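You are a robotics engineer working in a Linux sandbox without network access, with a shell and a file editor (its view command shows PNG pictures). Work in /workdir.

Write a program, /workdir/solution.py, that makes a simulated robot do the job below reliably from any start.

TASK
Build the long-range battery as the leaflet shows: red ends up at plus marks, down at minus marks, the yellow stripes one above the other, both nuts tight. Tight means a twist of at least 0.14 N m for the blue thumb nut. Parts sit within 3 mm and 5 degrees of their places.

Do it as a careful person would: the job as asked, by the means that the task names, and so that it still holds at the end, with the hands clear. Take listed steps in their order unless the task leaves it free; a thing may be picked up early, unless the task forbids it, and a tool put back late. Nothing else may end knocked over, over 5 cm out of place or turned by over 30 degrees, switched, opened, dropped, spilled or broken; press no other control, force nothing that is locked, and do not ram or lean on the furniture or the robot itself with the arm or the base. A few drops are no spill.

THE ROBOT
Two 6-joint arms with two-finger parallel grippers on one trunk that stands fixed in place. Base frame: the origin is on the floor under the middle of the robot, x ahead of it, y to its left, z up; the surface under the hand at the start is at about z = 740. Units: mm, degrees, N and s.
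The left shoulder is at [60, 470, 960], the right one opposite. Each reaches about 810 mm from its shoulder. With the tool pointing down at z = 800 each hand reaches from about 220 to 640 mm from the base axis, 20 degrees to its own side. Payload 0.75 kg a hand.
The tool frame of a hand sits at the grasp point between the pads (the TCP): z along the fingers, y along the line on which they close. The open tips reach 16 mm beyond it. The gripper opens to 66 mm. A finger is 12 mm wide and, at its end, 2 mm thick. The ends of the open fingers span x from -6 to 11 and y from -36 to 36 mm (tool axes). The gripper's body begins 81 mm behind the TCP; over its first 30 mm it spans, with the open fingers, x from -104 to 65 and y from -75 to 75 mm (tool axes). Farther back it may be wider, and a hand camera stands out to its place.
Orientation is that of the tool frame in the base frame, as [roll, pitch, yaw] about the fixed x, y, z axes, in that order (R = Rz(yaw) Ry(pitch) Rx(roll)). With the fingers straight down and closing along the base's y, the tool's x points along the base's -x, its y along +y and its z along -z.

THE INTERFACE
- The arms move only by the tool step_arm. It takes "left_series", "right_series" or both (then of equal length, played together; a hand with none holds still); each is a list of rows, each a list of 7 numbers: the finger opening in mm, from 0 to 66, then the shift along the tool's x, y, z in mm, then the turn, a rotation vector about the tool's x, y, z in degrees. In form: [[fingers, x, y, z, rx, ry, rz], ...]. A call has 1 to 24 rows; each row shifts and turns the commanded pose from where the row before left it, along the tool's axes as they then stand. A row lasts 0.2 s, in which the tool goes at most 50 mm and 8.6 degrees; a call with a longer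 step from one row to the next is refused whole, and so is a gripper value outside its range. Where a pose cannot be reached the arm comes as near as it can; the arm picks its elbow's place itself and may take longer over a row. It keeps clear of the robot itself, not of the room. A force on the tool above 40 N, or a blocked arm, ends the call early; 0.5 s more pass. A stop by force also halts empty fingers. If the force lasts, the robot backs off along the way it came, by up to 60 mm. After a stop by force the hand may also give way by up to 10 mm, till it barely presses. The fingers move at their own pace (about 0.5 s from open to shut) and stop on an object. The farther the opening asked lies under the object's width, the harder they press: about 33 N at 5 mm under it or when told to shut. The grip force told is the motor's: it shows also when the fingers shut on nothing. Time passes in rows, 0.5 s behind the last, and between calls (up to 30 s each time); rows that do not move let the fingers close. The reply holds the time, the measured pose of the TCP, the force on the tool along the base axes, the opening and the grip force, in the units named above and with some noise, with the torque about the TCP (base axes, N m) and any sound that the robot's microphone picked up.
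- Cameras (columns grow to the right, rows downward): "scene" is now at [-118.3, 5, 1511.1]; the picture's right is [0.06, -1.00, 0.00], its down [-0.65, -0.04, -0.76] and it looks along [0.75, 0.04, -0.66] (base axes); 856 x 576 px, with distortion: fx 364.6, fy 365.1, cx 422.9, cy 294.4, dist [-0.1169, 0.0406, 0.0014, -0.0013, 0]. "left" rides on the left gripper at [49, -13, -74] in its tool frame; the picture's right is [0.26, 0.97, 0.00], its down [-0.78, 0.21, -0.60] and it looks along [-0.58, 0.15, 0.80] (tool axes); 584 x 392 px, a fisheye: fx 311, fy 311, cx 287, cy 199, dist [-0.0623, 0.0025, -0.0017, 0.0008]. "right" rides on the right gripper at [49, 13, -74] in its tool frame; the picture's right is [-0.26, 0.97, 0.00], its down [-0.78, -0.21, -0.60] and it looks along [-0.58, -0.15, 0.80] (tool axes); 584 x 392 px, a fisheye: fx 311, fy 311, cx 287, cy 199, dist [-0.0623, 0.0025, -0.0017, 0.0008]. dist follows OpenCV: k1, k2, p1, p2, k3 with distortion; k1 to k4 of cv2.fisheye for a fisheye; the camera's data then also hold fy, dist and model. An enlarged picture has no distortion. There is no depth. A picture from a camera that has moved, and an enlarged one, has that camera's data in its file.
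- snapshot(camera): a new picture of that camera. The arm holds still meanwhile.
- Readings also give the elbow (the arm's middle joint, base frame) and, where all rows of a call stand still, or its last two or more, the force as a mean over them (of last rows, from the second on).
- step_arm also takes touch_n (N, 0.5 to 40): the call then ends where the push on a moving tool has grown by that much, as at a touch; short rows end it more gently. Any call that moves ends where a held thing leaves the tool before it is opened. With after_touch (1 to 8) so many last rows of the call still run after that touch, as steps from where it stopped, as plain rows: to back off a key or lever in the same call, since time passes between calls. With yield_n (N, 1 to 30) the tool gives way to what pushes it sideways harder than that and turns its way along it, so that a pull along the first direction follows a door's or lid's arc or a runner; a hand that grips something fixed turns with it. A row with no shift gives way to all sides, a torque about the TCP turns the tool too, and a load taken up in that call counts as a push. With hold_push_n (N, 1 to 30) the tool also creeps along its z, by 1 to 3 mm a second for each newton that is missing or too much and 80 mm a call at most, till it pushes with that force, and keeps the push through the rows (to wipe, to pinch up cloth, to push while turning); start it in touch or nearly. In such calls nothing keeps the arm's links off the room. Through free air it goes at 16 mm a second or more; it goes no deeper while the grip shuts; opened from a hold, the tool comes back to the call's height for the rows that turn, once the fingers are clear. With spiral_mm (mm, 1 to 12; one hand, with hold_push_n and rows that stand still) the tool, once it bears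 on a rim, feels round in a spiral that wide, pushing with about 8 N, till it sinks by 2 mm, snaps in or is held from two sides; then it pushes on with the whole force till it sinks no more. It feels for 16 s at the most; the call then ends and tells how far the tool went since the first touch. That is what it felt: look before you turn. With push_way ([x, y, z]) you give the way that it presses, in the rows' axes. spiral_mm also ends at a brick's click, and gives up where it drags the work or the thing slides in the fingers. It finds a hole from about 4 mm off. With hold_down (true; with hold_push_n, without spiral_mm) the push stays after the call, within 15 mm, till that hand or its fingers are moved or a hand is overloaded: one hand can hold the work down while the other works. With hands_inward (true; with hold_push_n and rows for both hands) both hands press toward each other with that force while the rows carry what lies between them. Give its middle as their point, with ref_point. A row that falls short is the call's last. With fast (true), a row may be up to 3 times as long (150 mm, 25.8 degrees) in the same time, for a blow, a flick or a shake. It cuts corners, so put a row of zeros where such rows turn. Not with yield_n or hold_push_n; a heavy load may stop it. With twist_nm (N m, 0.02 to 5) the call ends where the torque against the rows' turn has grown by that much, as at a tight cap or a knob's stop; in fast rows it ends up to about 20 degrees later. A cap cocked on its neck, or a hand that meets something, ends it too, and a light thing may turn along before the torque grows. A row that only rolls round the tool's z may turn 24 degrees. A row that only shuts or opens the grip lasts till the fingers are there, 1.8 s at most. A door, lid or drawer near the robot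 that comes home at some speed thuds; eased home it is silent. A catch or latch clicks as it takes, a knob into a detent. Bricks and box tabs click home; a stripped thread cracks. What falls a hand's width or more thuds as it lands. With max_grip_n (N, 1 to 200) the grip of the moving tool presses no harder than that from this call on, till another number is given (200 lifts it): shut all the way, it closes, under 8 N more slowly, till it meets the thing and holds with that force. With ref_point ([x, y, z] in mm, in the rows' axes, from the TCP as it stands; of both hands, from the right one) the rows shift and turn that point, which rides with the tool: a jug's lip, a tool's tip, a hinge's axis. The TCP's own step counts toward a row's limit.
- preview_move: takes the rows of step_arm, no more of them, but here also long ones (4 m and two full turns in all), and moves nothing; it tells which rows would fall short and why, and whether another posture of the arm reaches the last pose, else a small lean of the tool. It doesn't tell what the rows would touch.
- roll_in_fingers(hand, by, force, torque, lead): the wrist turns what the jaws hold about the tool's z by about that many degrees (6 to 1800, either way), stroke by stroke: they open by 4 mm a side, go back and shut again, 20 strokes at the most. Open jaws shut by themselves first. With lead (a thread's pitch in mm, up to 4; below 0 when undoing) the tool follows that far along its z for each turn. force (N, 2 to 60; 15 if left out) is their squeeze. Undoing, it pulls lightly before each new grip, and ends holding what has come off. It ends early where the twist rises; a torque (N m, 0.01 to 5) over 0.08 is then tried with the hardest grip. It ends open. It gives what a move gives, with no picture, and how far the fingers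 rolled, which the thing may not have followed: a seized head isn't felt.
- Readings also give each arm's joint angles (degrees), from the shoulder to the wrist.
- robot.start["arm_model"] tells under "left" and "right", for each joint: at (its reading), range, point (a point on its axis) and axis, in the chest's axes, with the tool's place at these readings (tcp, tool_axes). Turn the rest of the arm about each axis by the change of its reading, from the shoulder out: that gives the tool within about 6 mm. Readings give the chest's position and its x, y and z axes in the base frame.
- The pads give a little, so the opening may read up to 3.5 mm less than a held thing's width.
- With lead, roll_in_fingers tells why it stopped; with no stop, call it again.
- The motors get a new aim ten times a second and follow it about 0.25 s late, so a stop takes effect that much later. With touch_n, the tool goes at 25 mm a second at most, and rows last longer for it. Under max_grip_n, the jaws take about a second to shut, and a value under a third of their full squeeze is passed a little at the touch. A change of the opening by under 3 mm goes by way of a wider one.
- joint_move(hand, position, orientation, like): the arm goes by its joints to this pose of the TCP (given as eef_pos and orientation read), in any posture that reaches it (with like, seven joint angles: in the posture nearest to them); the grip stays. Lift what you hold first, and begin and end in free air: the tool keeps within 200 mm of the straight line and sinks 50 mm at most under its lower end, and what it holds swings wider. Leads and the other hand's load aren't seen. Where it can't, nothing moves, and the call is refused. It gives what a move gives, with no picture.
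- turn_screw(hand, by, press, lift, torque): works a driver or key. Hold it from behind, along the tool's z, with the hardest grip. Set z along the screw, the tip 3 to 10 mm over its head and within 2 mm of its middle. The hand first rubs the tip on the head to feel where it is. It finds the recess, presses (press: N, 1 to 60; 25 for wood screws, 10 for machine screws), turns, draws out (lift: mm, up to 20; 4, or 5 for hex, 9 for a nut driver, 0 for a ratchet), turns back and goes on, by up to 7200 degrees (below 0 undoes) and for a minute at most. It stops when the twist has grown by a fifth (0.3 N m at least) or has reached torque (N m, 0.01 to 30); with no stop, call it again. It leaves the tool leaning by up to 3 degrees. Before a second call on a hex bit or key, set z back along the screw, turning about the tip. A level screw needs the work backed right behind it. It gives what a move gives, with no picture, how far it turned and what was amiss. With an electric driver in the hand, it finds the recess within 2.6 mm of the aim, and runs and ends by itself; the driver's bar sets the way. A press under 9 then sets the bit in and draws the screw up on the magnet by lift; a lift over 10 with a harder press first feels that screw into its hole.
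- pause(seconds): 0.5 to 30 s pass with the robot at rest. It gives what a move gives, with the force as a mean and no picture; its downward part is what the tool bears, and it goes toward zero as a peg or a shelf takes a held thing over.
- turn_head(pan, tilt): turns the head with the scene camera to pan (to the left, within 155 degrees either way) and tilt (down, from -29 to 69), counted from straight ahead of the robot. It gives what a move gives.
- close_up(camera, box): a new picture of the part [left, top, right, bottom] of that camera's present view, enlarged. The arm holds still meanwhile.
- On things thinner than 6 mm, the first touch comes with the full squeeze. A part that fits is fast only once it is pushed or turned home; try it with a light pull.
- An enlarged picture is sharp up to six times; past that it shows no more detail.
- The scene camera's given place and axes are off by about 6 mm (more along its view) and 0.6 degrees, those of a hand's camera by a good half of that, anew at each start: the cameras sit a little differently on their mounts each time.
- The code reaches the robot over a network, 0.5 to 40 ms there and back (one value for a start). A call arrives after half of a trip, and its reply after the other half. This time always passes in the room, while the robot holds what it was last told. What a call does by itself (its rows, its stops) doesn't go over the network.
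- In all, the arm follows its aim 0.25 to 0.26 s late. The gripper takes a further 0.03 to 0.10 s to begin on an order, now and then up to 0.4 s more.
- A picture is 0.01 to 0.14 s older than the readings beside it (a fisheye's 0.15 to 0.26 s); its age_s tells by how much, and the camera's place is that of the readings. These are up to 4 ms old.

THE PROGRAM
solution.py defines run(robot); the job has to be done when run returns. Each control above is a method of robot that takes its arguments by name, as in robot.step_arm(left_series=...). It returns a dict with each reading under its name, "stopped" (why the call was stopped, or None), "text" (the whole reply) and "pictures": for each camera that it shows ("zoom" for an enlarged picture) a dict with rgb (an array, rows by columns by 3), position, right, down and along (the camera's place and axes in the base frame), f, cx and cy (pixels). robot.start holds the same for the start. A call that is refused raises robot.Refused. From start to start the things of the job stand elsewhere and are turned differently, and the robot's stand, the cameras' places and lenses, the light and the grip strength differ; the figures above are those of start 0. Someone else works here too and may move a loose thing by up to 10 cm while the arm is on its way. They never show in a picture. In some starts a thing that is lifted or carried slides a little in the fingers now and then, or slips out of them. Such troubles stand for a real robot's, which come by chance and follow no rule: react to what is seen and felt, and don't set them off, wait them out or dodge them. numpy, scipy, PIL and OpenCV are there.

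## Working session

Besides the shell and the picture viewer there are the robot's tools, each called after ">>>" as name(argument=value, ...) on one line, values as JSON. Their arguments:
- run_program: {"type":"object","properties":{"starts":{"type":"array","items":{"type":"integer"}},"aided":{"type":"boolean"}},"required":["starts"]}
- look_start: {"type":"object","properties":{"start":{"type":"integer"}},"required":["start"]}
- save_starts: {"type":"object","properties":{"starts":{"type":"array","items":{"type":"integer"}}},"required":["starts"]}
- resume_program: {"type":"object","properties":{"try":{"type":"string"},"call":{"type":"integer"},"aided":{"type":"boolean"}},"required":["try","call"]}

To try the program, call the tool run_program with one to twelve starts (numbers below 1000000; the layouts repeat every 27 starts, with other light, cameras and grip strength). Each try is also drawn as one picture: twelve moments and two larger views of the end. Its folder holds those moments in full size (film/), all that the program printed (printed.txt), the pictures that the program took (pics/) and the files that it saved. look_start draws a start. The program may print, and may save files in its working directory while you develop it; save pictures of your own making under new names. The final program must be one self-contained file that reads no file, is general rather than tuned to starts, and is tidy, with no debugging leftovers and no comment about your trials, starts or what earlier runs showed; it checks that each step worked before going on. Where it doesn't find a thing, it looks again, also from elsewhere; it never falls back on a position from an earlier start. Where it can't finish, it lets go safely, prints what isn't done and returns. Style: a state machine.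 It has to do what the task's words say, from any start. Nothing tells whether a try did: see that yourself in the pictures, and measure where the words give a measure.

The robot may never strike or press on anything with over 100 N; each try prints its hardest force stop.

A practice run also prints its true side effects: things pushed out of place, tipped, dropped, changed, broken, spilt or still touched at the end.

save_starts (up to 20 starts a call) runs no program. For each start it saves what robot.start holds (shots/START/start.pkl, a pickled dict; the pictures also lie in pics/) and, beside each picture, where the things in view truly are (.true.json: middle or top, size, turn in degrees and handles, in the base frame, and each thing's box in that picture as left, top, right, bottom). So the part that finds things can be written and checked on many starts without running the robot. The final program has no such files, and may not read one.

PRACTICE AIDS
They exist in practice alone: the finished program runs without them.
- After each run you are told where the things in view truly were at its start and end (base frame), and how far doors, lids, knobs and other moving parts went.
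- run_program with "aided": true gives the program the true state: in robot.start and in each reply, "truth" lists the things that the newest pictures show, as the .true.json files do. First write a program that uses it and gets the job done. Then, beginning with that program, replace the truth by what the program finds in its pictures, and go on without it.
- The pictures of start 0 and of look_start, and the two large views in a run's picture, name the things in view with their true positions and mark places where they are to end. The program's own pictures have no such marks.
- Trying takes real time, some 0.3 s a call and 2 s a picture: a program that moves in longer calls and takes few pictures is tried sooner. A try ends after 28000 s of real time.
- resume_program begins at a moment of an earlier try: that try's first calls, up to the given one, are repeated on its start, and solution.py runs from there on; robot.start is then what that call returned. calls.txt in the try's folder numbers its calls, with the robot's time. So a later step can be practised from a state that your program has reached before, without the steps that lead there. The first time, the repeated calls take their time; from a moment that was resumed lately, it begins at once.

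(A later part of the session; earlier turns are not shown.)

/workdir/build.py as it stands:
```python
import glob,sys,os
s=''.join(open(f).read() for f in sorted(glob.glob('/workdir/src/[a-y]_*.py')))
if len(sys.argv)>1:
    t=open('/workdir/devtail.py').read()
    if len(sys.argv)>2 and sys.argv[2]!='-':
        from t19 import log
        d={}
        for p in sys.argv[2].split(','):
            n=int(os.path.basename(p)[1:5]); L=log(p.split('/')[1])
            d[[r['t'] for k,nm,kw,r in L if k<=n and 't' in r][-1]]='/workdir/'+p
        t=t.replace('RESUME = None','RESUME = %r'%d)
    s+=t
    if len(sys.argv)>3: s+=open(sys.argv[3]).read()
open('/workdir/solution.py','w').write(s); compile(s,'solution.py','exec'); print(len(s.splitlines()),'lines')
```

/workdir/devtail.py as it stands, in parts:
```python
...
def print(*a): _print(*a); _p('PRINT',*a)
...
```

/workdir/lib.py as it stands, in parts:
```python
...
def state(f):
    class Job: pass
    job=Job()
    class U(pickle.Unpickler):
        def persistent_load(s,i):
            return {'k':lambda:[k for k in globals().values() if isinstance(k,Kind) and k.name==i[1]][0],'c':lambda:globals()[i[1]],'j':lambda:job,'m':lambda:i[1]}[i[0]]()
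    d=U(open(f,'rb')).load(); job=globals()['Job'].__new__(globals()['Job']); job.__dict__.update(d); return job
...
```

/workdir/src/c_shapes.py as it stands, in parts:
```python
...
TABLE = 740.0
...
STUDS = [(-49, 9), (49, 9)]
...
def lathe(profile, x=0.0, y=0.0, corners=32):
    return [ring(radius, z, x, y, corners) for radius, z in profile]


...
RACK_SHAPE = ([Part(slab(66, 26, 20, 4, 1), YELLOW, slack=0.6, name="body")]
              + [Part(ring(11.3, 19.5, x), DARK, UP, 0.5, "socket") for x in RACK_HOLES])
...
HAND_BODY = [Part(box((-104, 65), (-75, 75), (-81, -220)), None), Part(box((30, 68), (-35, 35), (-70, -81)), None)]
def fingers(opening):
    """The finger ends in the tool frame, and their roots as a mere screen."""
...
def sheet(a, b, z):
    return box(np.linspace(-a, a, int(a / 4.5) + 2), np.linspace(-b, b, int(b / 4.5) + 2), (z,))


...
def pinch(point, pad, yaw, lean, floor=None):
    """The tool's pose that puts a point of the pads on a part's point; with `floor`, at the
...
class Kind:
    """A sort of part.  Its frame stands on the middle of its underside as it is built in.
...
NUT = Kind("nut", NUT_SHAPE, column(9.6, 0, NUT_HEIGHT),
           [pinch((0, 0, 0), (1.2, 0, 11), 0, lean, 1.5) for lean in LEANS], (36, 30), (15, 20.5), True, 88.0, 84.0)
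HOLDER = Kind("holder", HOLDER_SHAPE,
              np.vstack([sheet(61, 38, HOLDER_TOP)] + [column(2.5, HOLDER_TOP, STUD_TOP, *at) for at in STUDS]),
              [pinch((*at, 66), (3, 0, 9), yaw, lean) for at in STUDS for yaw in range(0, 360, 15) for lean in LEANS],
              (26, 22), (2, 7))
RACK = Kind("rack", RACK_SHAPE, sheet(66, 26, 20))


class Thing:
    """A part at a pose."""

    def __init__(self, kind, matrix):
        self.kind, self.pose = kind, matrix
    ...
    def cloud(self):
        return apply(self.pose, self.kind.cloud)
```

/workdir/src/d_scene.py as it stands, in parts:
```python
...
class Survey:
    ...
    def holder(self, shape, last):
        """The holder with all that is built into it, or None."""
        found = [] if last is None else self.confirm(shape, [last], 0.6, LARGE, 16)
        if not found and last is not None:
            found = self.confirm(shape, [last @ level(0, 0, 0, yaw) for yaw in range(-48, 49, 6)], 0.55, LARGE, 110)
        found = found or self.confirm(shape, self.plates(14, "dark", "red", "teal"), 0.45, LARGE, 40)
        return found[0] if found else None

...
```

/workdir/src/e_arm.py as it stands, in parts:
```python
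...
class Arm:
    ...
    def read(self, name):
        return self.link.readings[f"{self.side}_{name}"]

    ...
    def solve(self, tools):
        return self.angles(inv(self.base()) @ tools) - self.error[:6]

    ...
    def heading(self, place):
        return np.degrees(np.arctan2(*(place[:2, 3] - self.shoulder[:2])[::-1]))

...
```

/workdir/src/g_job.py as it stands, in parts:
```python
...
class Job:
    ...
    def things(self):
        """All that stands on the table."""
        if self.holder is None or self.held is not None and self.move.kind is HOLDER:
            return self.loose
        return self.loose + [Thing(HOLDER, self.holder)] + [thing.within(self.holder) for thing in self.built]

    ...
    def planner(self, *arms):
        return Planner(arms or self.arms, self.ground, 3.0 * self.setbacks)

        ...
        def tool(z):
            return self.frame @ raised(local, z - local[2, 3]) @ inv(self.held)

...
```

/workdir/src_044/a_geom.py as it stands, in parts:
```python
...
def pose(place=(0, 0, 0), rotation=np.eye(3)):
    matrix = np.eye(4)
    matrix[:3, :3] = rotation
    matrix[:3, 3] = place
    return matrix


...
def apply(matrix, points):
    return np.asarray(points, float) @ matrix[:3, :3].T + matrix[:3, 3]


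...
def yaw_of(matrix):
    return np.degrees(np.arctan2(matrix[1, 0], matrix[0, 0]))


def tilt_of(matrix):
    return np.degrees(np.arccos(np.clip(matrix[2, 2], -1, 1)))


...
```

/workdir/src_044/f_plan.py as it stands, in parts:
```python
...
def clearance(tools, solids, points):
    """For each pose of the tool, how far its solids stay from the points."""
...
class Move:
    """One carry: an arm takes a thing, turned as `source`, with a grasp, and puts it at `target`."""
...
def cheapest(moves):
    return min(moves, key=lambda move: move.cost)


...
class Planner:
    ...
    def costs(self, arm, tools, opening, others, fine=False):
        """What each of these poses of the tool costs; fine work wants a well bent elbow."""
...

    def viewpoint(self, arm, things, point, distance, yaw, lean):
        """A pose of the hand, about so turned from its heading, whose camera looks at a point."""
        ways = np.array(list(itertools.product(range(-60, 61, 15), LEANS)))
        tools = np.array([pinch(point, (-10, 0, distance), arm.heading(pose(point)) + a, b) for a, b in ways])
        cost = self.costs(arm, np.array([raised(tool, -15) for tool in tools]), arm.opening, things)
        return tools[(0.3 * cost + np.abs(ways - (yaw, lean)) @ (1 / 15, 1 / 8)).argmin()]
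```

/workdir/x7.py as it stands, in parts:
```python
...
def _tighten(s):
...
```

```bash
cd /workdir; cp -r src src_046; python3 - <<'E'
def sub(f,a,b):
    s=open(f).read(); assert s.count(a)==1,(f,a,s.count(a)); open(f,'w').write(s.replace(a,b))
f='src/c_shapes.py'
sub(f,'''RACK = Kind("rack", RACK_SHAPE, sheet(66, 26, 20))
''','''RACK = Kind("rack", RACK_SHAPE, sheet(66, 26, 20))
TURNING_HAND = Kind("turning hand", [], np.vstack(lathe([(28, 5), (41, 45), (60, 70), (76, 90), (100, 100)]
                                                        + [(128, z) for z in range(102, 240, 20)])))
STUD_HOLDS = [np.array([pinch((*at, z), (3, 0, 9), yaw, lean) for z in (37, 43) for yaw in range(0, 360, 10)
                        for lean in (-43, -50, -57, -64)]) for at in STUDS]     # from the side, under the lid
DRAWN_BACK = pose((0, 0, -70))
''')
f='src/f_plan.py'
sub(f,'''    def viewpoint(self''','''    def steadying(self, things, holder, place):
        """The grasp on the far stud by which one hand steadies the battery while the other turns a nut."""
        nut, grasps, moves = holder @ place, STUD_HOLDS[int(place[0, 3] < 0)], []
        others = things + [Thing(TURNING_HAND, nut)]
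        for helper, turner in itertools.permutations(self.arms):
            cost = self.costs(helper, holder @ grasps, HOLDER.openings[0], others)
            cost += self.costs(helper, holder @ grasps @ DRAWN_BACK, HOLDER.openings[0], others) / 2
            cost += self.costs(turner, pinch(nut[:3, 3], (0, 0, 20), turner.heading(nut), 0)[None], 34, [], True)
            moves.append(Move(cost.min(), helper, HOLDER, grasps[cost.argmin()], holder, holder, None))
        return cheapest(moves)

    def viewpoint(self''')
E
cat > t33.py <<'E'
from lib import *
import time
for d in sorted(glob.glob('runs/04[0456]_*'))+sorted(glob.glob('runs/03[07]_*')):
    fs=sorted(glob.glob(d+'/s*_tighten.pkl'))
    if not fs: continue
    j=state(fs[0])
    for nut in [t for t in j.built if t.kind is NUT]:
        t=time.time(); m=j.planner().steadying(j.things(),j.holder,nut.pose); tool=j.holder@m.grasp
        other=[a for a in j.arms if a is not m.arm][0]; n=j.holder@nut.pose
        room=clearance(tool[None],fingers(26)+HAND_BODY,np.vstack([t.cloud() for t in j.things()]))[0]
        room2=clearance(tool[None],fingers(26)+HAND_BODY,Thing(TURNING_HAND,n).cloud())[0]
        low=apply(tool,np.vstack([p.points for p in HAND_BODY]))[:,2].min()-TABLE
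        print(d[5:],j.holder[:2,3].round(),round(yaw_of(j.holder)),nut.pose[0,3],m.arm.side,round(m.cost),m.arm.solve(tool).round(),'lean',round(180-tilt_of(tool)),'room %.0f %.0f %.0f'%(room,room2,low),'elbow',other.solve(pinch(n[:3,3],(0,0,12),0,0))[2].round(),[a.calibrated_at is not None for a in j.arms])
E
python3 t33.py
```

```text
040_start10 [331. -38.] -1 -49.0 right 1123 [  33.   71.   56.   66.   78. -123.] lean 64 room -7 -4 13 elbow 45.0 [True, True]
040_start10 [331. -38.] -1 49.0 left 34 [ -86.   73.   55.   71.   78. -126.] lean 64 room 6 11 13 elbow 51.0 [True, True]
040_start8 [292. -26.] 87 -49.0 left 56 [-43.  56.  94. -93.  58. 146.] lean 64 room 3 9 13 elbow 82.0 [True, True]
040_start8 [292. -26.] 87 49.0 right 58 [  39.   51.  108.   98.   58. -156.] lean 64 room 3 9 13 elbow 67.0 [True, True]
040_start9 [287.   2.] 92 -49.0 left 57 [-41.  54. 100. -96.  59. 151.] lean 64 room 3 9 13 elbow 74.0 [True, True]
040_start9 [287.   2.] 92 49.0 right 1076 [  39.   53.   99.   91.   61. -143.] lean 64 room -1 3 19 elbow 73.0 [True, True]
044_start0 [306. 148.] 69 49.0 right 1069 [ 84.  66.  71. -96.  49. 130.] lean 64 room 1 1 13 elbow 104.0 [True, True]
044_start0 [306. 148.] 69 -49.0 right 2289 [69. 73. 39. -2. 26.  3.] lean 43 room -20 -36 56 elbow 90.0 [True, True]
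044_start11 [332. -47.] 159 -49.0 left 41 [ -82.   60.   82.   90.   53. -135.] lean 64 room 6 6 19 elbow 64.0 [True, True]
044_start11 [332. -47.] 159 49.0 right 61 [  30.   74.   52.   57.   92. -132.] lean 64 room 2 9 13 elbow 42.0 [True, True]
044_start12 [269.  -0.] 93 -49.0 left 1096 [-42.  54.  99. -88.  59. 150.] lean 64 room -3 6 13 elbow 75.0 [True, True]
044_start12 [269.  -0.] 93 49.0 right 1100 [  41.   50.  100.   95.   52. -146.] lean 57 room -2 -4 26 elbow 79.0 [True, True]
044_start13 [333. -46.] 178 49.0 right 1066 [  35.   74.   52.   57.   85. -126.] lean 64 room 1 1 13 elbow 42.0 [True, True]
044_start13 [333. -46.] 178 -49.0 left 35 [ -85.   64.   74.   80.   61. -131.] lean 64 room 6 11 13 elbow 59.0 [True, True]
044_start14 [331.  11.] 129 -49.0 left 1067 [ -83.   56.   94.   88.   58. -145.] lean 64 room 1 1 13 elbow 60.0 [True, True]
044_start14 [331.  11.] 129 49.0 right 36 [  36.   66.   67.   66.   74. -130.] lean 64 room 6 6 19 elbow 70.0 [True, True]
044_start15 [308.  58.] -96 49.0 left 1072 [-28.  54.  96. -83.  64. 143.] lean 64 room -0 3 19 elbow 49.0 [True, True]
044_start15 [308.  58.] -96 -49.0 right 1075 [  41.   58.   87.  100.   55. -136.] lean 64 room -0 3 19 elbow 82.0 [True, True]
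044_start16 [273. -16.] 78 -49.0 left 39 [-41.  54.  98. -98.  56. 148.] lean 64 room 6 11 13 elbow 82.0 [True, True]
044_start16 [273. -16.] 78 49.0 right 1124 [  40.   56.   94.   80.   65. -145.] lean 64 room -7 -4 13 elbow 72.0 [True, True]
044_start2 [280.  37.] -100 49.0 left 53 [-34.  55. 101. -97.  63. 157.] lean 64 room 3 11 13 elbow 67.0 [True, True]
044_start2 [280.  37.] -100 -49.0 right 1065 [  45.   55.   96.   96.   54. -147.] lean 64 room 1 6 13 elbow 80.0 [True, True]
044_start5 [296. -50.] -93 -49.0 right 62 [  33.   52.  106.   89.   62. -154.] lean 64 room 2 9 13 elbow 50.0 [True, True]
044_start5 [296. -50.] -93 49.0 left 54 [-47.  58.  90. -99.  52. 146.] lean 64 room 3 11 13 elbow 84.0 [True, True]
044_start6 [282. -46.] 92 -49.0 left 1096 [-45.  59.  86. -87.  63. 142.] lean 64 room -3 6 13 elbow 88.0 [True, True]
044_start6 [282. -46.] 92 49.0 right 57 [  34.   51.  108.   94.   61. -156.] lean 64 room 3 9 13 elbow 61.0 [True, True]
044_start8 [294. -24.] 87 -49.0 left 57 [-43.  56.  94. -94.  58. 146.] lean 64 room 3 9 13 elbow 81.0 [True, True]
044_start8 [294. -24.] 87 49.0 right 57 [  39.   52.  107.   97.   58. -155.] lean 64 room 3 9 13 elbow 67.0 [True, True]
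045_start8 [294. -23.] 87 -49.0 left 56 [-42.  56.  94. -93.  58. 146.] lean 64 room 3 9 13 elbow 81.0 [True, True]
045_start8 [294. -23.] 87 49.0 right 58 [  40.   51.  107.   98.   58. -155.] lean 64 room 3 9 13 elbow 68.0 [True, True]
046_start7 [323. -55.] 76 49.0 right 1097 [  34.   52.  106.   94.   60. -154.] lean 64 room -3 6 13 elbow 50.0 [True, True]
046_start7 [323. -55.] 76 -49.0 left 36 [-41.  62.  79. -85.  62. 136.] lean 64 room 6 11 13 elbow 83.0 [True, True]
030_start0 [306. 138.] -101 -49.0 right 1085 [  51.   65.   72.   92.   51. -128.] lean 64 room -2 0 19 elbow 100.0 [True, True]
030_start0 [306. 138.] -101 49.0 right 2288 [ 66.  72.  42.  20.  27. -28.] lean 43 room -20 -36 56 elbow 83.0 [True, True]
030_start3 [296.  23.] -94 49.0 left 58 [ -36.   53.  103. -100.   59.  155.] lean 64 room 3 11 13 elbow 65.0 [True, True]
030_start3 [296.  23.] -94 -49.0 right 1079 [  42.   54.   97.  100.   55. -146.] lean 64 room -0 3 19 elbow 77.0 [True, True]
030_start5 [301. -49.] -104 49.0 left 42 [-45.  59.  86. -94.  53. 142.] lean 64 room 6 6 19 elbow 85.0 [True, True]
030_start5 [301. -49.] -104 -49.0 right 1065 [  34.   51.  107.   92.   61. -155.] lean 64 room 1 6 13 elbow 46.0 [True, True]
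037_start1 [341. 141.] -109 -49.0 right 1087 [  53.   66.   68.   99.   43. -127.] lean 64 room -2 0 19 elbow 98.0 [True, True]
037_start1 [341. 141.] -109 49.0 left 2037 [-14.  50. 112. -87.  62. 161.] lean 64 room 6 11 13 elbow 0.0 [True, True]
037_start3 [295.  17.] -89 49.0 left 63 [-36.  53. 101. -95.  60. 152.] lean 64 room 2 9 13 elbow 66.0 [True, True]
037_start3 [295.  17.] -89 -49.0 right 1067 [  40.   56.   93.   91.   59. -142.] lean 64 room 1 3 19 elbow 77.0 [True, True]
037_start4 [337.  22.] -122 49.0 left 37 [-33.  65.  71. -70.  74. 128.] lean 64 room 6 6 19 elbow 67.0 [True, True]
037_start4 [337.  22.] -122 -49.0 right 1125 [ 79.  56.  92. -83.  59. 146.] lean 64 room -7 -4 13 elbow 59.0 [True, True]
```

```bash
cd /workdir; ls; wc -l src/*.py; diff -r src src_046 | head -120
```

```text
__pycache__
ana.py
ana2.py
build.py
cam.py
dev.py
devtail.py
fit0.py
kin.py
lay.py
layouts.pkl
lib.py
mont.py
nuts.sh
old
p1.py
pics
runs
shots
solution.py
src
src_030
src_036
src_040
src_044
src_046
start0
t1.py
t10.py
t11.py
t12.py
t13.py
t14.py
t15.py
t16.py
t17.py
t18.py
t19.py
t2.py
t20.py
t21.py
t22.py
t23.py
t24.py
t25.py
t26.py
t3.py
t30.py
t31.py
t32.py
t33.py
t4.py
t5.py
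t6.py
t7.py
t8.py
t9.py
x.py
x1.py
x2.py
x3.py
x4.py
x5.py
x6.py
x7.py
x8.py
xt.py
   93 src/a_geom.py
  246 src/b_vision.py
  155 src/c_shapes.py
  212 src/d_scene.py
  290 src/e_arm.py
  233 src/f_plan.py
  609 src/g_job.py
 1838 total
diff -r src/c_shapes.py src_046/c_shapes.py
135,139d134
< TURNING_HAND = Kind("turning hand", [], np.vstack(lathe([(28, 5), (41, 45), (60, 70), (76, 90), (100, 100)]
<                                                         + [(128, z) for z in range(102, 240, 20)])))
< STUD_HOLDS = [np.array([pinch((*at, z), (3, 0, 9), yaw, lean) for z in (37, 43) for yaw in range(0, 360, 10)
<                         for lean in (-43, -50, -57, -64)]) for at in STUDS]     # from the side, under the lid
< DRAWN_BACK = pose((0, 0, -70))
diff -r src/f_plan.py src_046/f_plan.py
217,227d216
<     def steadying(self, things, holder, place):
<         """The grasp on the far stud by which one hand steadies the battery while the other turns a nut."""
<         nut, grasps, moves = holder @ place, STUD_HOLDS[int(place[0, 3] < 0)], []
<         others = things + [Thing(TURNING_HAND, nut)]
<         for helper, turner in itertools.permutations(self.arms):
<             cost = self.costs(helper, holder @ grasps, HOLDER.openings[0], others)
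<             cost += self.costs(helper, holder @ grasps @ DRAWN_BACK, HOLDER.openings[0], others) / 2
<             cost += self.costs(turner, pinch(nut[:3, 3], (0, 0, 20), turner.heading(nut), 0)[None], 34, [], True)
<             moves.append(Move(cost.min(), helper, HOLDER, grasps[cost.argmin()], holder, holder, None))
<         return cheapest(moves)
< 
```

```bash
cd /workdir; mkdir -p src_steady && cp src/*.py src_steady/ && cp src_046/*.py src/ && python3 build.py && cat src/a_geom.py src/b_vision.py src/c_shapes.py
```

```text
1822 lines
"""Builds the long-range battery: six cells, the contact lid and two thumb nuts.

Lengths are in mm and angles in degrees.  A pose is a 4 x 4 matrix.  The scene camera
maps the bench; every grasp and every fit is then guided by the hand's own camera.
"""
import copy
import itertools

import cv2
import numpy as np
from numpy.linalg import inv, norm
from scipy.ndimage import maximum_filter1d
from scipy.optimize import least_squares, linear_sum_assignment
from scipy.spatial import ConvexHull
from scipy.spatial.transform import Rotation


# ---------------------------------------------------------------- geometry

def turn(vector):
    """Rotation matrix of a rotation vector."""
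    return cv2.Rodrigues(np.radians(np.asarray(vector, float)))[0]


def turn_of(rotation):
    return np.degrees(Rotation.from_matrix(rotation).as_rotvec())


def pose(place=(0, 0, 0), rotation=np.eye(3)):
    matrix = np.eye(4)
    matrix[:3, :3] = rotation
    matrix[:3, 3] = place
    return matrix


def level(x, y, z, yaw=0.0):
    return pose((x, y, z), turn((0, 0, yaw)))


def apply(matrix, points):
    return np.asarray(points, float) @ matrix[:3, :3].T + matrix[:3, 3]


def raised(matrix, height):
    return pose((0, 0, height)) @ matrix


def yaw_of(matrix):
    return np.degrees(np.arctan2(matrix[1, 0], matrix[0, 0]))


def tilt_of(matrix):
    return np.degrees(np.arccos(np.clip(matrix[2, 2], -1, 1)))


def wrap(angle):
    return (angle + 180) % 360 - 180


def swing(start, end):
    """The smallest rotation that takes one unit vector to another."""
    axis = np.cross(start, end)
    return turn(axis / (norm(axis) + 1e-12) * np.degrees(np.arctan2(norm(axis), start @ end)))


def frame_from_axes(axes, place):
    u, _, vt = np.linalg.svd(np.array(axes, float).T)
    return pose(place, u @ vt)


def ring(radius, z, x=0.0, y=0.0, corners=32):
    angle = np.arange(corners) * 2 * np.pi / corners
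    return np.c_[x + radius * np.cos(angle), y + radius * np.sin(angle), np.full(corners, z)]


def rectangle(a, b, z, x=0.0, y=0.0, radius=0.0):
    """Counter-clockwise outline with half sides a and b."""
    points = []
    for quarter, (sx, sy) in enumerate(((1, 1), (-1, 1), (-1, -1), (1, -1))):
        for angle in (quarter + np.linspace(0, 1, 4 if radius else 1)) * np.pi / 2:
            points.append((x + sx * (a - radius) + radius * np.cos(angle),
                           y + sy * (b - radius) + radius * np.sin(angle), z))
    return np.array(points)


def plus_sign(a, b, z, x, y):
    arm = np.array([(a, b, 0), (b, b, 0), (b, a, 0)])
    return np.vstack([apply(level(x, y, z, 90 * k), arm) for k in range(4)])


def box(xs, ys, zs):
    return np.array(list(itertools.product(xs, ys, zs)), float)


# ---------------------------------------------------------------- pictures and model fitting

DARK, LIGHT, RED, TEAL, BLUE, YELLOW, EITHER = range(7)
TONES = np.array([(-1 / 3,) * 3, (1 / 3,) * 3, (1, -.5, -.5), (-1, .6, .4), (-.7, -.3, 1),
                  (.5, .5, -1), (1 / 3,) * 3], np.float32)
TELLTALES = ("mark", "stud", "hole", "plug", "stripe")      # they tell a part from itself turned round


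class Lens:
    """Projection of a camera, with its distortion."""

    def __init__(self, data):
        self.frame = frame_from_axes([data["right"], data["down"], data["along"]], data["position"])
        self.focal = np.array([data["f"], data.get("fy", data["f"])], float)
        self.centre = np.array([data["cx"], data["cy"]], float)
        self.model = data.get("model")
        self.dist = np.array(data.get("dist", np.zeros(5)), float)
        self.size = np.array(data["rgb"].shape[1::-1])

    def pixels(self, points):
        """Pixels of points given in the camera's frame."""
        flat, k = points[..., :2] / np.maximum(points[..., 2:], 1.0), self.dist
        if self.model:
            radius = norm(flat, axis=-1, keepdims=True) + 1e-9
            bent = np.arctan(radius) if self.model == "fisheye" else radius
            flat = flat / radius * bent * (1 + k[0] * bent ** 2 + k[1] * bent ** 4)
        return flat * self.focal + self.centre


class View(Lens):
    """An enlarged (distortion-free) picture."""

    def __init__(self, data):
        super().__init__(data)
        self.rgb = cv2.GaussianBlur(np.asarray(data["rgb"], np.float32), (0, 0), 0.7)
        self.slopes = {}

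    def colours(self, pixels, image=None):
        pixels = np.asarray(pixels, np.float32)
        return cv2.remap(self.rgb if image is None else image, pixels[..., 0], pixels[..., 1],
                         cv2.INTER_LINEAR, borderMode=cv2.BORDER_REPLICATE)

    def inside(self, pixels, margin=2):
        return ((pixels > margin) & (pixels < self.size - 1 - margin)).all(-1)

    def slope(self, blur):
        """Colour gradients relative to the brightness: rows x columns x 6."""
        if blur not in self.slopes:
            soft = cv2.GaussianBlur(self.rgb, (0, 0), blur)
            both = np.dstack([cv2.Sobel(soft, cv2.CV_32F, 1, 0), cv2.Sobel(soft, cv2.CV_32F, 0, 1)])
            self.slopes[blur] = both * blur / (soft.mean(2, keepdims=True) + 25)
        return self.slopes[blur]


class Part:
    """A convex solid, seen by its outline, or a flat figure on a face with that normal.

    The tone grows from outside to inside; slack is how far the true edge may lie off.
    """

    def __init__(self, points, tone, normal=None, slack=0.1, name=""):
        self.points = np.vstack(points) if isinstance(points, list) else points
        self.tone, self.slack, self.name = tone, slack, name
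        self.normal = None if normal is None else np.array(normal, float)
        self.planes = None
        if normal is None:
            planes = ConvexHull(self.points).equations
            self.planes = planes[np.unique(planes.round(3), axis=0, return_index=True)[1]]

    def moved(self, matrix, slack=0.0, name=None):
        part = copy.copy(self)
        part.points = apply(matrix, self.points)
        part.slack, part.name = max(self.slack, slack), self.name if name is None else name
        if self.planes is None:
            part.normal = matrix[:3, :3] @ self.normal
        else:
            part.planes = self.planes @ inv(matrix)
        return part


def moved(shape, matrix, slack=0.0, name=None):
    return [part.moved(matrix, slack, name) for part in shape]


def hidden(points, eye, planes):
    """Which points a convex solid hides from the eye."""
    near = planes[:, :3] @ eye + planes[:, 3] + 0.25
    far = points @ planes[:, :3].T + planes[:, 3] + 0.25
    crossing = near / np.where(near == far, 1e-9, near - far)
    enter = np.where((near > 0) & (far <= 0), crossing, 0).max(1)
    leave = np.where((near <= 0) & (far > 0), crossing, 1).min(1)
    return (enter < leave) & ~((near > 0) & (far > 0)).any(1)


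class Edges:
    """Points along the visible edges of a shape that stands at a pose in a camera's frame."""

    def __init__(self, view, shape, matrix, blockers=(), spacing=5.0):
        back = inv(matrix)
        eye, found = back[:3, 3], []
        for index, part in enumerate(shape):
            if part.tone is None:
                continue
            if part.planes is None and (eye - part.points[0]) @ part.normal <= 0:
                continue
            seen = apply(matrix, part.points)
            pixels = view.pixels(seen)
            order = np.arange(len(pixels))
            if part.planes is not None:
                order = cv2.convexHull(pixels.astype(np.float32), returnPoints=False).ravel()
            if cv2.contourArea(pixels[order].astype(np.float32), oriented=True) < 0:
                order = order[::-1]
            after = np.roll(order, -1)
            way = np.r_[0, np.cumsum(norm(pixels[after] - pixels[order], axis=1))]
            stops = np.arange(spacing / 2, min(way[-1], 8000), spacing)
            side = np.searchsorted(way, stops) - 1
            share = (stops - way[side]) / (way[side + 1] - way[side])
            a, b = order[side], after[side]
            share = share * seen[a, 2] / (share * seen[a, 2] + (1 - share) * seen[b, 2])
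            along = part.points[b] - part.points[a]
            points = part.points[a] + along * share[:, None]
            probes = points if part.normal is None else points + 1.2 * part.normal
            found.append(np.c_[points, along / norm(along, axis=1)[:, None], probes, np.full(len(a), index)])
        table = np.vstack(found)
        table = table[view.inside(view.pixels(apply(matrix, table[:, :3])))]
        for index, part in enumerate(shape):
            if part.planes is not None:
                table = table[~hidden(table[:, 6:9], eye, part.planes) | (table[:, 9] == index)]
        for part in blockers:
            if part.planes is not None:
                table = table[~hidden(table[:, 6:9], eye, part.planes @ matrix)]
        self.points, self.part = table[:, :3], table[:, 9].astype(int)
        self.tone = np.array([part.tone or 0 for part in shape])[self.part]
        seen = apply(matrix, self.points)
        self.pixels = view.pixels(seen)
        ahead = view.pixels(apply(matrix, self.points + 0.01 * table[:, 3:6])) - self.pixels
        self.normals = np.c_[-ahead[:, 1], ahead[:, 0]] / (norm(ahead, axis=1)[:, None] + 1e-12)
        slack = np.array([part.slack for part in shape])[self.part]
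        self.slack = np.maximum(0.6, slack * view.focal[0] / seen[:, 2])
        # How each edge shifts along its normal for a turn and a shift of the shape.
        pull = np.c_[self.normals, -(self.normals * seen[:, :2]).sum(1) / seen[:, 2]]
        pull = (pull * view.focal[0] / seen[:, 2:]) @ matrix[:3, :3]
        self.jacobian = np.c_[np.radians(np.cross(self.points, pull)), pull]

    def __len__(self):
        return len(self.points)

    def profiles(self, view, reach):
        """Offsets along the normals, the step in tone there and its strength from 0 to 1."""
        offsets = np.arange(-reach - 1.5, reach + 1.6, 0.5)
        colours = view.colours(self.pixels[:, None] + self.normals[:, None] * offsets[None, :, None])
        value, light = np.einsum("nsk,nk->ns", colours, TONES[self.tone]), colours.mean(2)
        step = value[:, 4:] - value[:, :-4]
        step = np.where(self.tone[:, None] == EITHER, np.abs(step), step)
        strength = np.tanh(np.maximum(step / (light[:, 4:] + light[:, :-4] + 50) - 0.012, 0) * 9)
        a, b, c = step[:, :-2], step[:, 1:-1], step[:, 2:]
        exact = offsets[3:-3] + 0.25 * (a - c) / np.minimum(a - 2 * b + c, -1e-6)
        return offsets[3:-3], exact, np.where((b >= c) & (b > a), strength[:, 1:-1], 0)


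def slide(view, edges, reach, step=4):
    """The shift of the picture that suits the edges best, and its score."""
    slope = view.slope(0.7 * step)
    grid = np.arange(-(reach // step), reach // step + 1) * step
    shifts = np.stack(np.meshgrid(grid, grid), -1).reshape(-1, 2)
    where = np.rint(edges.pixels[None] + shifts[:, None]).astype(int)
    weights = np.c_[TONES[edges.tone] * edges.normals[:, :1], TONES[edges.tone] * edges.normals[:, 1:]]
    held = np.clip(where, 0, view.size - 1)
    answer = np.einsum("snk,nk->sn", slope[held[..., 1], held[..., 0]], weights.astype(np.float32))
    score = (np.tanh(1.5 * answer) * view.inside(where, 0) * (edges.tone != EITHER)).mean(1)
    return shifts[score.argmax()], score.max()


def slid(view, shape, matrix, reach, blockers=(), step=4):
    """The pose shifted across the view, by up to reach pixels, to the best match; its score."""
    edges = Edges(view, shape, matrix, blockers, 2.5 * step)
    if len(edges) < 8:
        return matrix, 0.0
    shift, score = slide(view, edges, int(reach), step)
    depth = apply(matrix, edges.points)[:, 2].mean()
    return pose(np.r_[shift / view.focal * depth, 0]) @ matrix, score


class Match:
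    """A shape fitted to a view.  spread: how far the guess may be off, in turn and in shift."""

    def __init__(self, view, shape, guess, spread, reach=12, blockers=()):
        self.view, self.shape, self.guess, self.pose = view, shape, guess, guess
        self.prior = np.diag(1 / np.array(spread, float) ** 2)
        self.good, self.names = np.zeros(0, bool), np.zeros(0, str)
        self.covariance = inv(self.prior)
        for span in [r for r in (reach, reach / 2.5) if r > 4] + [4, 3, 3]:
            self.edges = Edges(view, shape, self.pose, blockers)
            if len(self.edges) < 12:
                self.good, self.names = np.zeros(0, bool), np.zeros(0, str)
                return
            change = self.vote(int(span)) if span > 4 else self.polish(span)
            self.pose = self.pose @ pose(change[3:], turn(change[:3]))

    def departure(self):
        off = inv(self.guess) @ self.pose
        return np.r_[turn_of(off[:3, :3]), off[:3, 3]]

    def vote(self, reach):
        """Tries the poses that random sets of edges suggest and keeps the best supported."""
        edges, random, off = self.edges, np.random.default_rng(0), self.departure()
        offsets, _, strength = edges.profiles(self.view, reach)
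        chance = strength.max(1) + 1e-6
        sets = random.choice(len(edges), (500, 8), p=chance / chance.sum())
        picks = (strength[sets] * random.uniform(0.5, 1, (500, 8, len(offsets)))).argmax(2)
        rows = edges.jacobian[sets]
        normal = np.einsum("hni,hnj->hij", rows, rows) + self.prior
        right = np.einsum("hni,hn->hi", rows, offsets[picks]) - self.prior @ off
        changes = np.vstack([np.linalg.solve(normal, right[..., None])[..., 0], np.zeros(6)])
        support = sum(maximum_filter1d(strength, width, axis=1) for width in (5, 11)) / 2
        column = np.rint((changes @ edges.jacobian.T - offsets[0]) * 2).astype(int)
        within = (column >= 0) & (column < len(offsets))
        score = (support[np.arange(len(edges)), column.clip(0, len(offsets) - 1)] * within).mean(1)
        penalty = np.einsum("hi,ij,hj->h", changes + off, self.prior, changes + off)
        return changes[(score - 0.004 * penalty).argmax()]

    def polish(self, reach):
        edges, off, change = self.edges, self.departure(), np.zeros(6)
        offsets, exact, strength = edges.profiles(self.view, reach)
        each = np.arange(len(edges))
        for widen in (2.0, 1.5, 1.0, 1.0):
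            expected, scale = edges.jacobian @ change, edges.slack * widen
            pick = (strength / (1 + ((offsets - expected[:, None]) / (2 * scale[:, None])) ** 2)).argmax(1)
            sure = strength[each, pick]
            target = np.where(sure > 0, exact[each, pick], expected)
            weight = sure / (1 + ((target - expected) / scale) ** 2) ** 2 / (2 * scale) ** 2
            normal = edges.jacobian.T @ (edges.jacobian * weight[:, None]) + self.prior
            change = np.linalg.solve(normal, edges.jacobian.T @ (weight * target) - self.prior @ off)
        self.good = (sure > 0.15) & (np.abs(target - edges.jacobian @ change) < 1.7 * edges.slack)
        self.names = np.array([part.name for part in self.shape])[edges.part]
        self.covariance = inv(normal)
        return change

    def quality(self, *names):
        """The share of the edges (of the parts so named) that the picture bears out."""
        chosen = self.good[np.isin(self.names, names)] if names else self.good
        return chosen.sum() / (len(chosen) + 4)

    def merit(self):
        return self.quality() + self.quality(*TELLTALES)
# ---------------------------------------------------------------- the parts

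UP, DOWN = np.array([0, 0, 1.0]), np.array([0, 0, -1.0])
TABLE = 740.0
SOCKETS = [(x, y) for y in (22, -22) for x in (0, -25, 25)]
STUDS = [(-49, 9), (49, 9)]
RACK_HOLES = (-42, 0, 42)
SOCKET_FLOOR, HOLDER_TOP, CELL_TOP, LID_TOP, STUD_TOP = 5.0, 20.0, 75.0, 81.1, 87.5
CELL_LENGTH, NUT_HEIGHT, THREAD_PITCH = 70.0, 14.0, 0.8
FLIP = pose((0, 0, CELL_LENGTH), turn((180, 0, 0)))


def lathe(profile, x=0.0, y=0.0, corners=32):
    return [ring(radius, z, x, y, corners) for radius, z in profile]


def slab(a, b, top, radius, chamfer):
    return [rectangle(a, b, 0, radius=radius), rectangle(a, b, top - chamfer, radius=radius),
            rectangle(a - chamfer, b - chamfer, top, radius=radius - chamfer)]


def mark_place(socket):
    return socket[0], 5.2 * np.sign(socket[1]), 20.3


def mark(socket):
    """The mark beside a socket, in the leaflet's zigzag."""
    x, y, z = mark_place(socket)
    if (x != 0) == (y > 0):
        return Part(plus_sign(3.86, 1.06, z, x, y), RED, UP, name="mark")
    return Part(rectangle(3.85, 1.05, z, x, y), LIGHT, UP, name="mark")


def stud(x, y):
    return Part(lathe([(2.47, HOLDER_TOP), (2.47, STUD_TOP - 1.5), (1.2, STUD_TOP)], x, y, 16),
                EITHER, slack=0.15, name="stud")


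HOLDER_SHAPE = ([Part(slab(61, 38, HOLDER_TOP, 6.2, 0.83), DARK, name="body")]
                + [Part(ring(10.9, 19.1, *socket), DARK, UP, name="socket") for socket in SOCKETS]
                + [mark(socket) for socket in SOCKETS] + [stud(*place) for place in STUDS])
LID_SHAPE = ([Part(slab(61, 38.05, 6.1, 6.3, 1.0), DARK, name="plate"),
              Part(box((50, -50), (-38.2,), (4.6, 0.8))[[0, 2, 3, 1]], YELLOW, (0, -1, 0), 0.3, "stripe"),
              Part(rectangle(15, 15, 22.1), TEAL, UP, name="label"),
              Part([rectangle(18, 20, 6.1, radius=2), rectangle(18, 20, 20, radius=2),
                    rectangle(17.4, 19.4, 21.4, radius=1.4), rectangle(16, 18, 22)], EITHER, slack=0.3, name="block"),
              Part(box((-7.8, 7.8), (-19.9, -24.4), (9.3, 17)), YELLOW, slack=0.3, name="plug")]
             + [Part(ring(2.87, 5.3, *place), DARK, UP, name="hole") for place in STUDS])
CELL_SHAPE = [Part(lathe([(9.7, 0), (10.5, 0.8), (10.5, 56.55)]), TEAL, name="sleeve"),
              Part(lathe([(10.5, 56.55), (10.5, 68.7), (9.7, 69.5)]), RED, name="band"),
              Part(ring(4.5, 69.7), TEAL, UP, name="button"), Part(ring(7.9, 0), RED, DOWN, name="base")]
RACK_SHAPE = ([Part(slab(66, 26, 20, 4, 1), YELLOW, slack=0.6, name="body")]
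              + [Part(ring(11.3, 19.5, x), DARK, UP, 0.5, "socket") for x in RACK_HOLES])
NUT_SHAPE = [Part(lathe([(8.9, 0), (9.3, 0.6), (9.3, 13.4), (8.9, NUT_HEIGHT)]), BLUE, slack=0.35, name="knurl"),
             Part(ring(2.9, 13.4), EITHER, UP, 0.2, "bore"), Part(ring(2.9, 0.6), EITHER, DOWN, 0.2, "bore")]
FINGER = np.array([(-1.6, -0.06, 16.0), (8.42, -0.06, 15.9), (-1.24, 1.62, 16.93), (8.08, 1.62, 16.84),
                   (-15.75, 3.83, -23.86), (17.58, 3.83, -24.19), (-14.3, 19.94, -23.87), (16.15, 19.94, -24.17)])
HAND_BODY = [Part(box((-104, 65), (-75, 75), (-81, -220)), None), Part(box((30, 68), (-35, 35), (-70, -81)), None)]


def fingers(opening):
    """The finger ends in the tool frame, and their roots as a mere screen."""
    parts = []
    for side in (-1, 1):
        root = np.vstack([FINGER[4:] + (0, 0, 2), box((-27, 26), (7, 36), (-60, -81))])
        for points, tone in ((FINGER, DARK), (root * (1.1, 1, 1) + (0, -0.6, 0), None)):
            parts.append(Part((points + (0, opening / 2, 0)) * (1, side, 1), tone, name="finger"))
    return parts


def column(radius, low, high, x=0.0, y=0.0):
    heights = np.linspace(low, high, int((high - low) / 9) + 2)
    return np.vstack(lathe([(radius, z) for z in heights], x, y, 10 if radius > 5 else 4))


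def sheet(a, b, z):
    return box(np.linspace(-a, a, int(a / 4.5) + 2), np.linspace(-b, b, int(b / 4.5) + 2), (z,))


def downward(yaw, lean=0.0):
    """Fingers down; a lean below zero takes the hand's body toward its camera's side."""
    return turn((0, 0, yaw)) @ turn((0, 180 + lean, 0))


def pinch(point, pad, yaw, lean, floor=None):
    """The tool's pose that puts a point of the pads on a part's point; with `floor`, at the
    height that keeps the fingertips so far up."""
    rotation = downward(yaw, lean)
    place = np.array(point, float) - rotation @ pad
    if floor is not None:
        place[2] = floor - (FINGER[:2] @ rotation.T)[:, 2].min()
    return pose(place, rotation)


class Kind:
    """A sort of part.  Its frame stands on the middle of its underside as it is built in.

    cloud: points that the hand must keep off.  grasps: the tool's poses in that frame.
    openings: of the fingers, to take it and to let it go.  widths: what a good grip reads.
    rim, seat: its heights in the holder where it first meets its place and where it rests.
    """

    def __init__(self, name, shape, cloud, grasps=(), openings=(), widths=(), round_=False, rim=0.0, seat=0.0):
        self.name, self.shape, self.cloud, self.grasps = name, shape, cloud, np.array(grasps)
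        self.openings, self.widths, self.round, self.rim, self.seat = openings, widths, round_, rim, seat

    def lying(self):
        """The pose of a round part that lies along x, its own x upward."""
        radius, _, length = self.cloud.max(0)
        return frame_from_axes([UP, (0, -1, 0), (1, 0, 0)], (-length / 2, 0, radius))

    def crosswise(self):
        """The grasps, either way round, that take a round part from the side."""
        length = self.cloud[:, 2].max()
        return np.array([pinch((0, 0, share * length), (3, 0, 11.5), 0, way * lean)
                         for share in (0.3, 0.5, 0.7) for way in (-1, 1) for lean in range(54, 127, 12)])


LEANS = (0, -8, -15, -22, -29, -36, -43, -50, -57)
CELL = dict(cloud=column(10.5, 0, CELL_LENGTH), openings=(40, 28), widths=(17.5, 23), round_=True,
            grasps=[pinch((0, 0, 61), (3, 0, 8 if lean > -55 else 10), 0, lean) for lean in LEANS + (-65, -72)],
            rim=HOLDER_TOP, seat=SOCKET_FLOOR)
RED_UP = Kind("red-up cell", CELL_SHAPE, **CELL)
RED_DOWN = Kind("red-down cell", moved(CELL_SHAPE, FLIP), **CELL)
LID = Kind("lid", LID_SHAPE, np.vstack([sheet(61, 38, 3), sheet(18, 21, 22)]),
           [pinch((0, y, 0), (3.4, 0, 12), yaw, lean, 7.5) for lean in range(-45, 40, 10)
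            for yaw, y in ((90, 0), (-90, 0), (0, -2), (180, -2))], (60, 54), (32, 47), False, 87.0, CELL_TOP)
NUT = Kind("nut", NUT_SHAPE, column(9.6, 0, NUT_HEIGHT),
           [pinch((0, 0, 0), (1.2, 0, 11), 0, lean, 1.5) for lean in LEANS], (36, 30), (15, 20.5), True, 88.0, 84.0)
HOLDER = Kind("holder", HOLDER_SHAPE,
              np.vstack([sheet(61, 38, HOLDER_TOP)] + [column(2.5, HOLDER_TOP, STUD_TOP, *at) for at in STUDS]),
              [pinch((*at, 66), (3, 0, 9), yaw, lean) for at in STUDS for yaw in range(0, 360, 15) for lean in LEANS],
              (26, 22), (2, 7))
RACK = Kind("rack", RACK_SHAPE, sheet(66, 26, 20))


class Thing:
    """A part at a pose."""

    def __init__(self, kind, matrix):
        self.kind, self.pose = kind, matrix

    def within(self, frame):
        return Thing(self.kind, frame @ self.pose)

    def shape(self, slack=0.0, name=None):
        return moved(self.kind.shape, self.pose, slack, name)

    def cloud(self):
        return apply(self.pose, self.kind.cloud)
```

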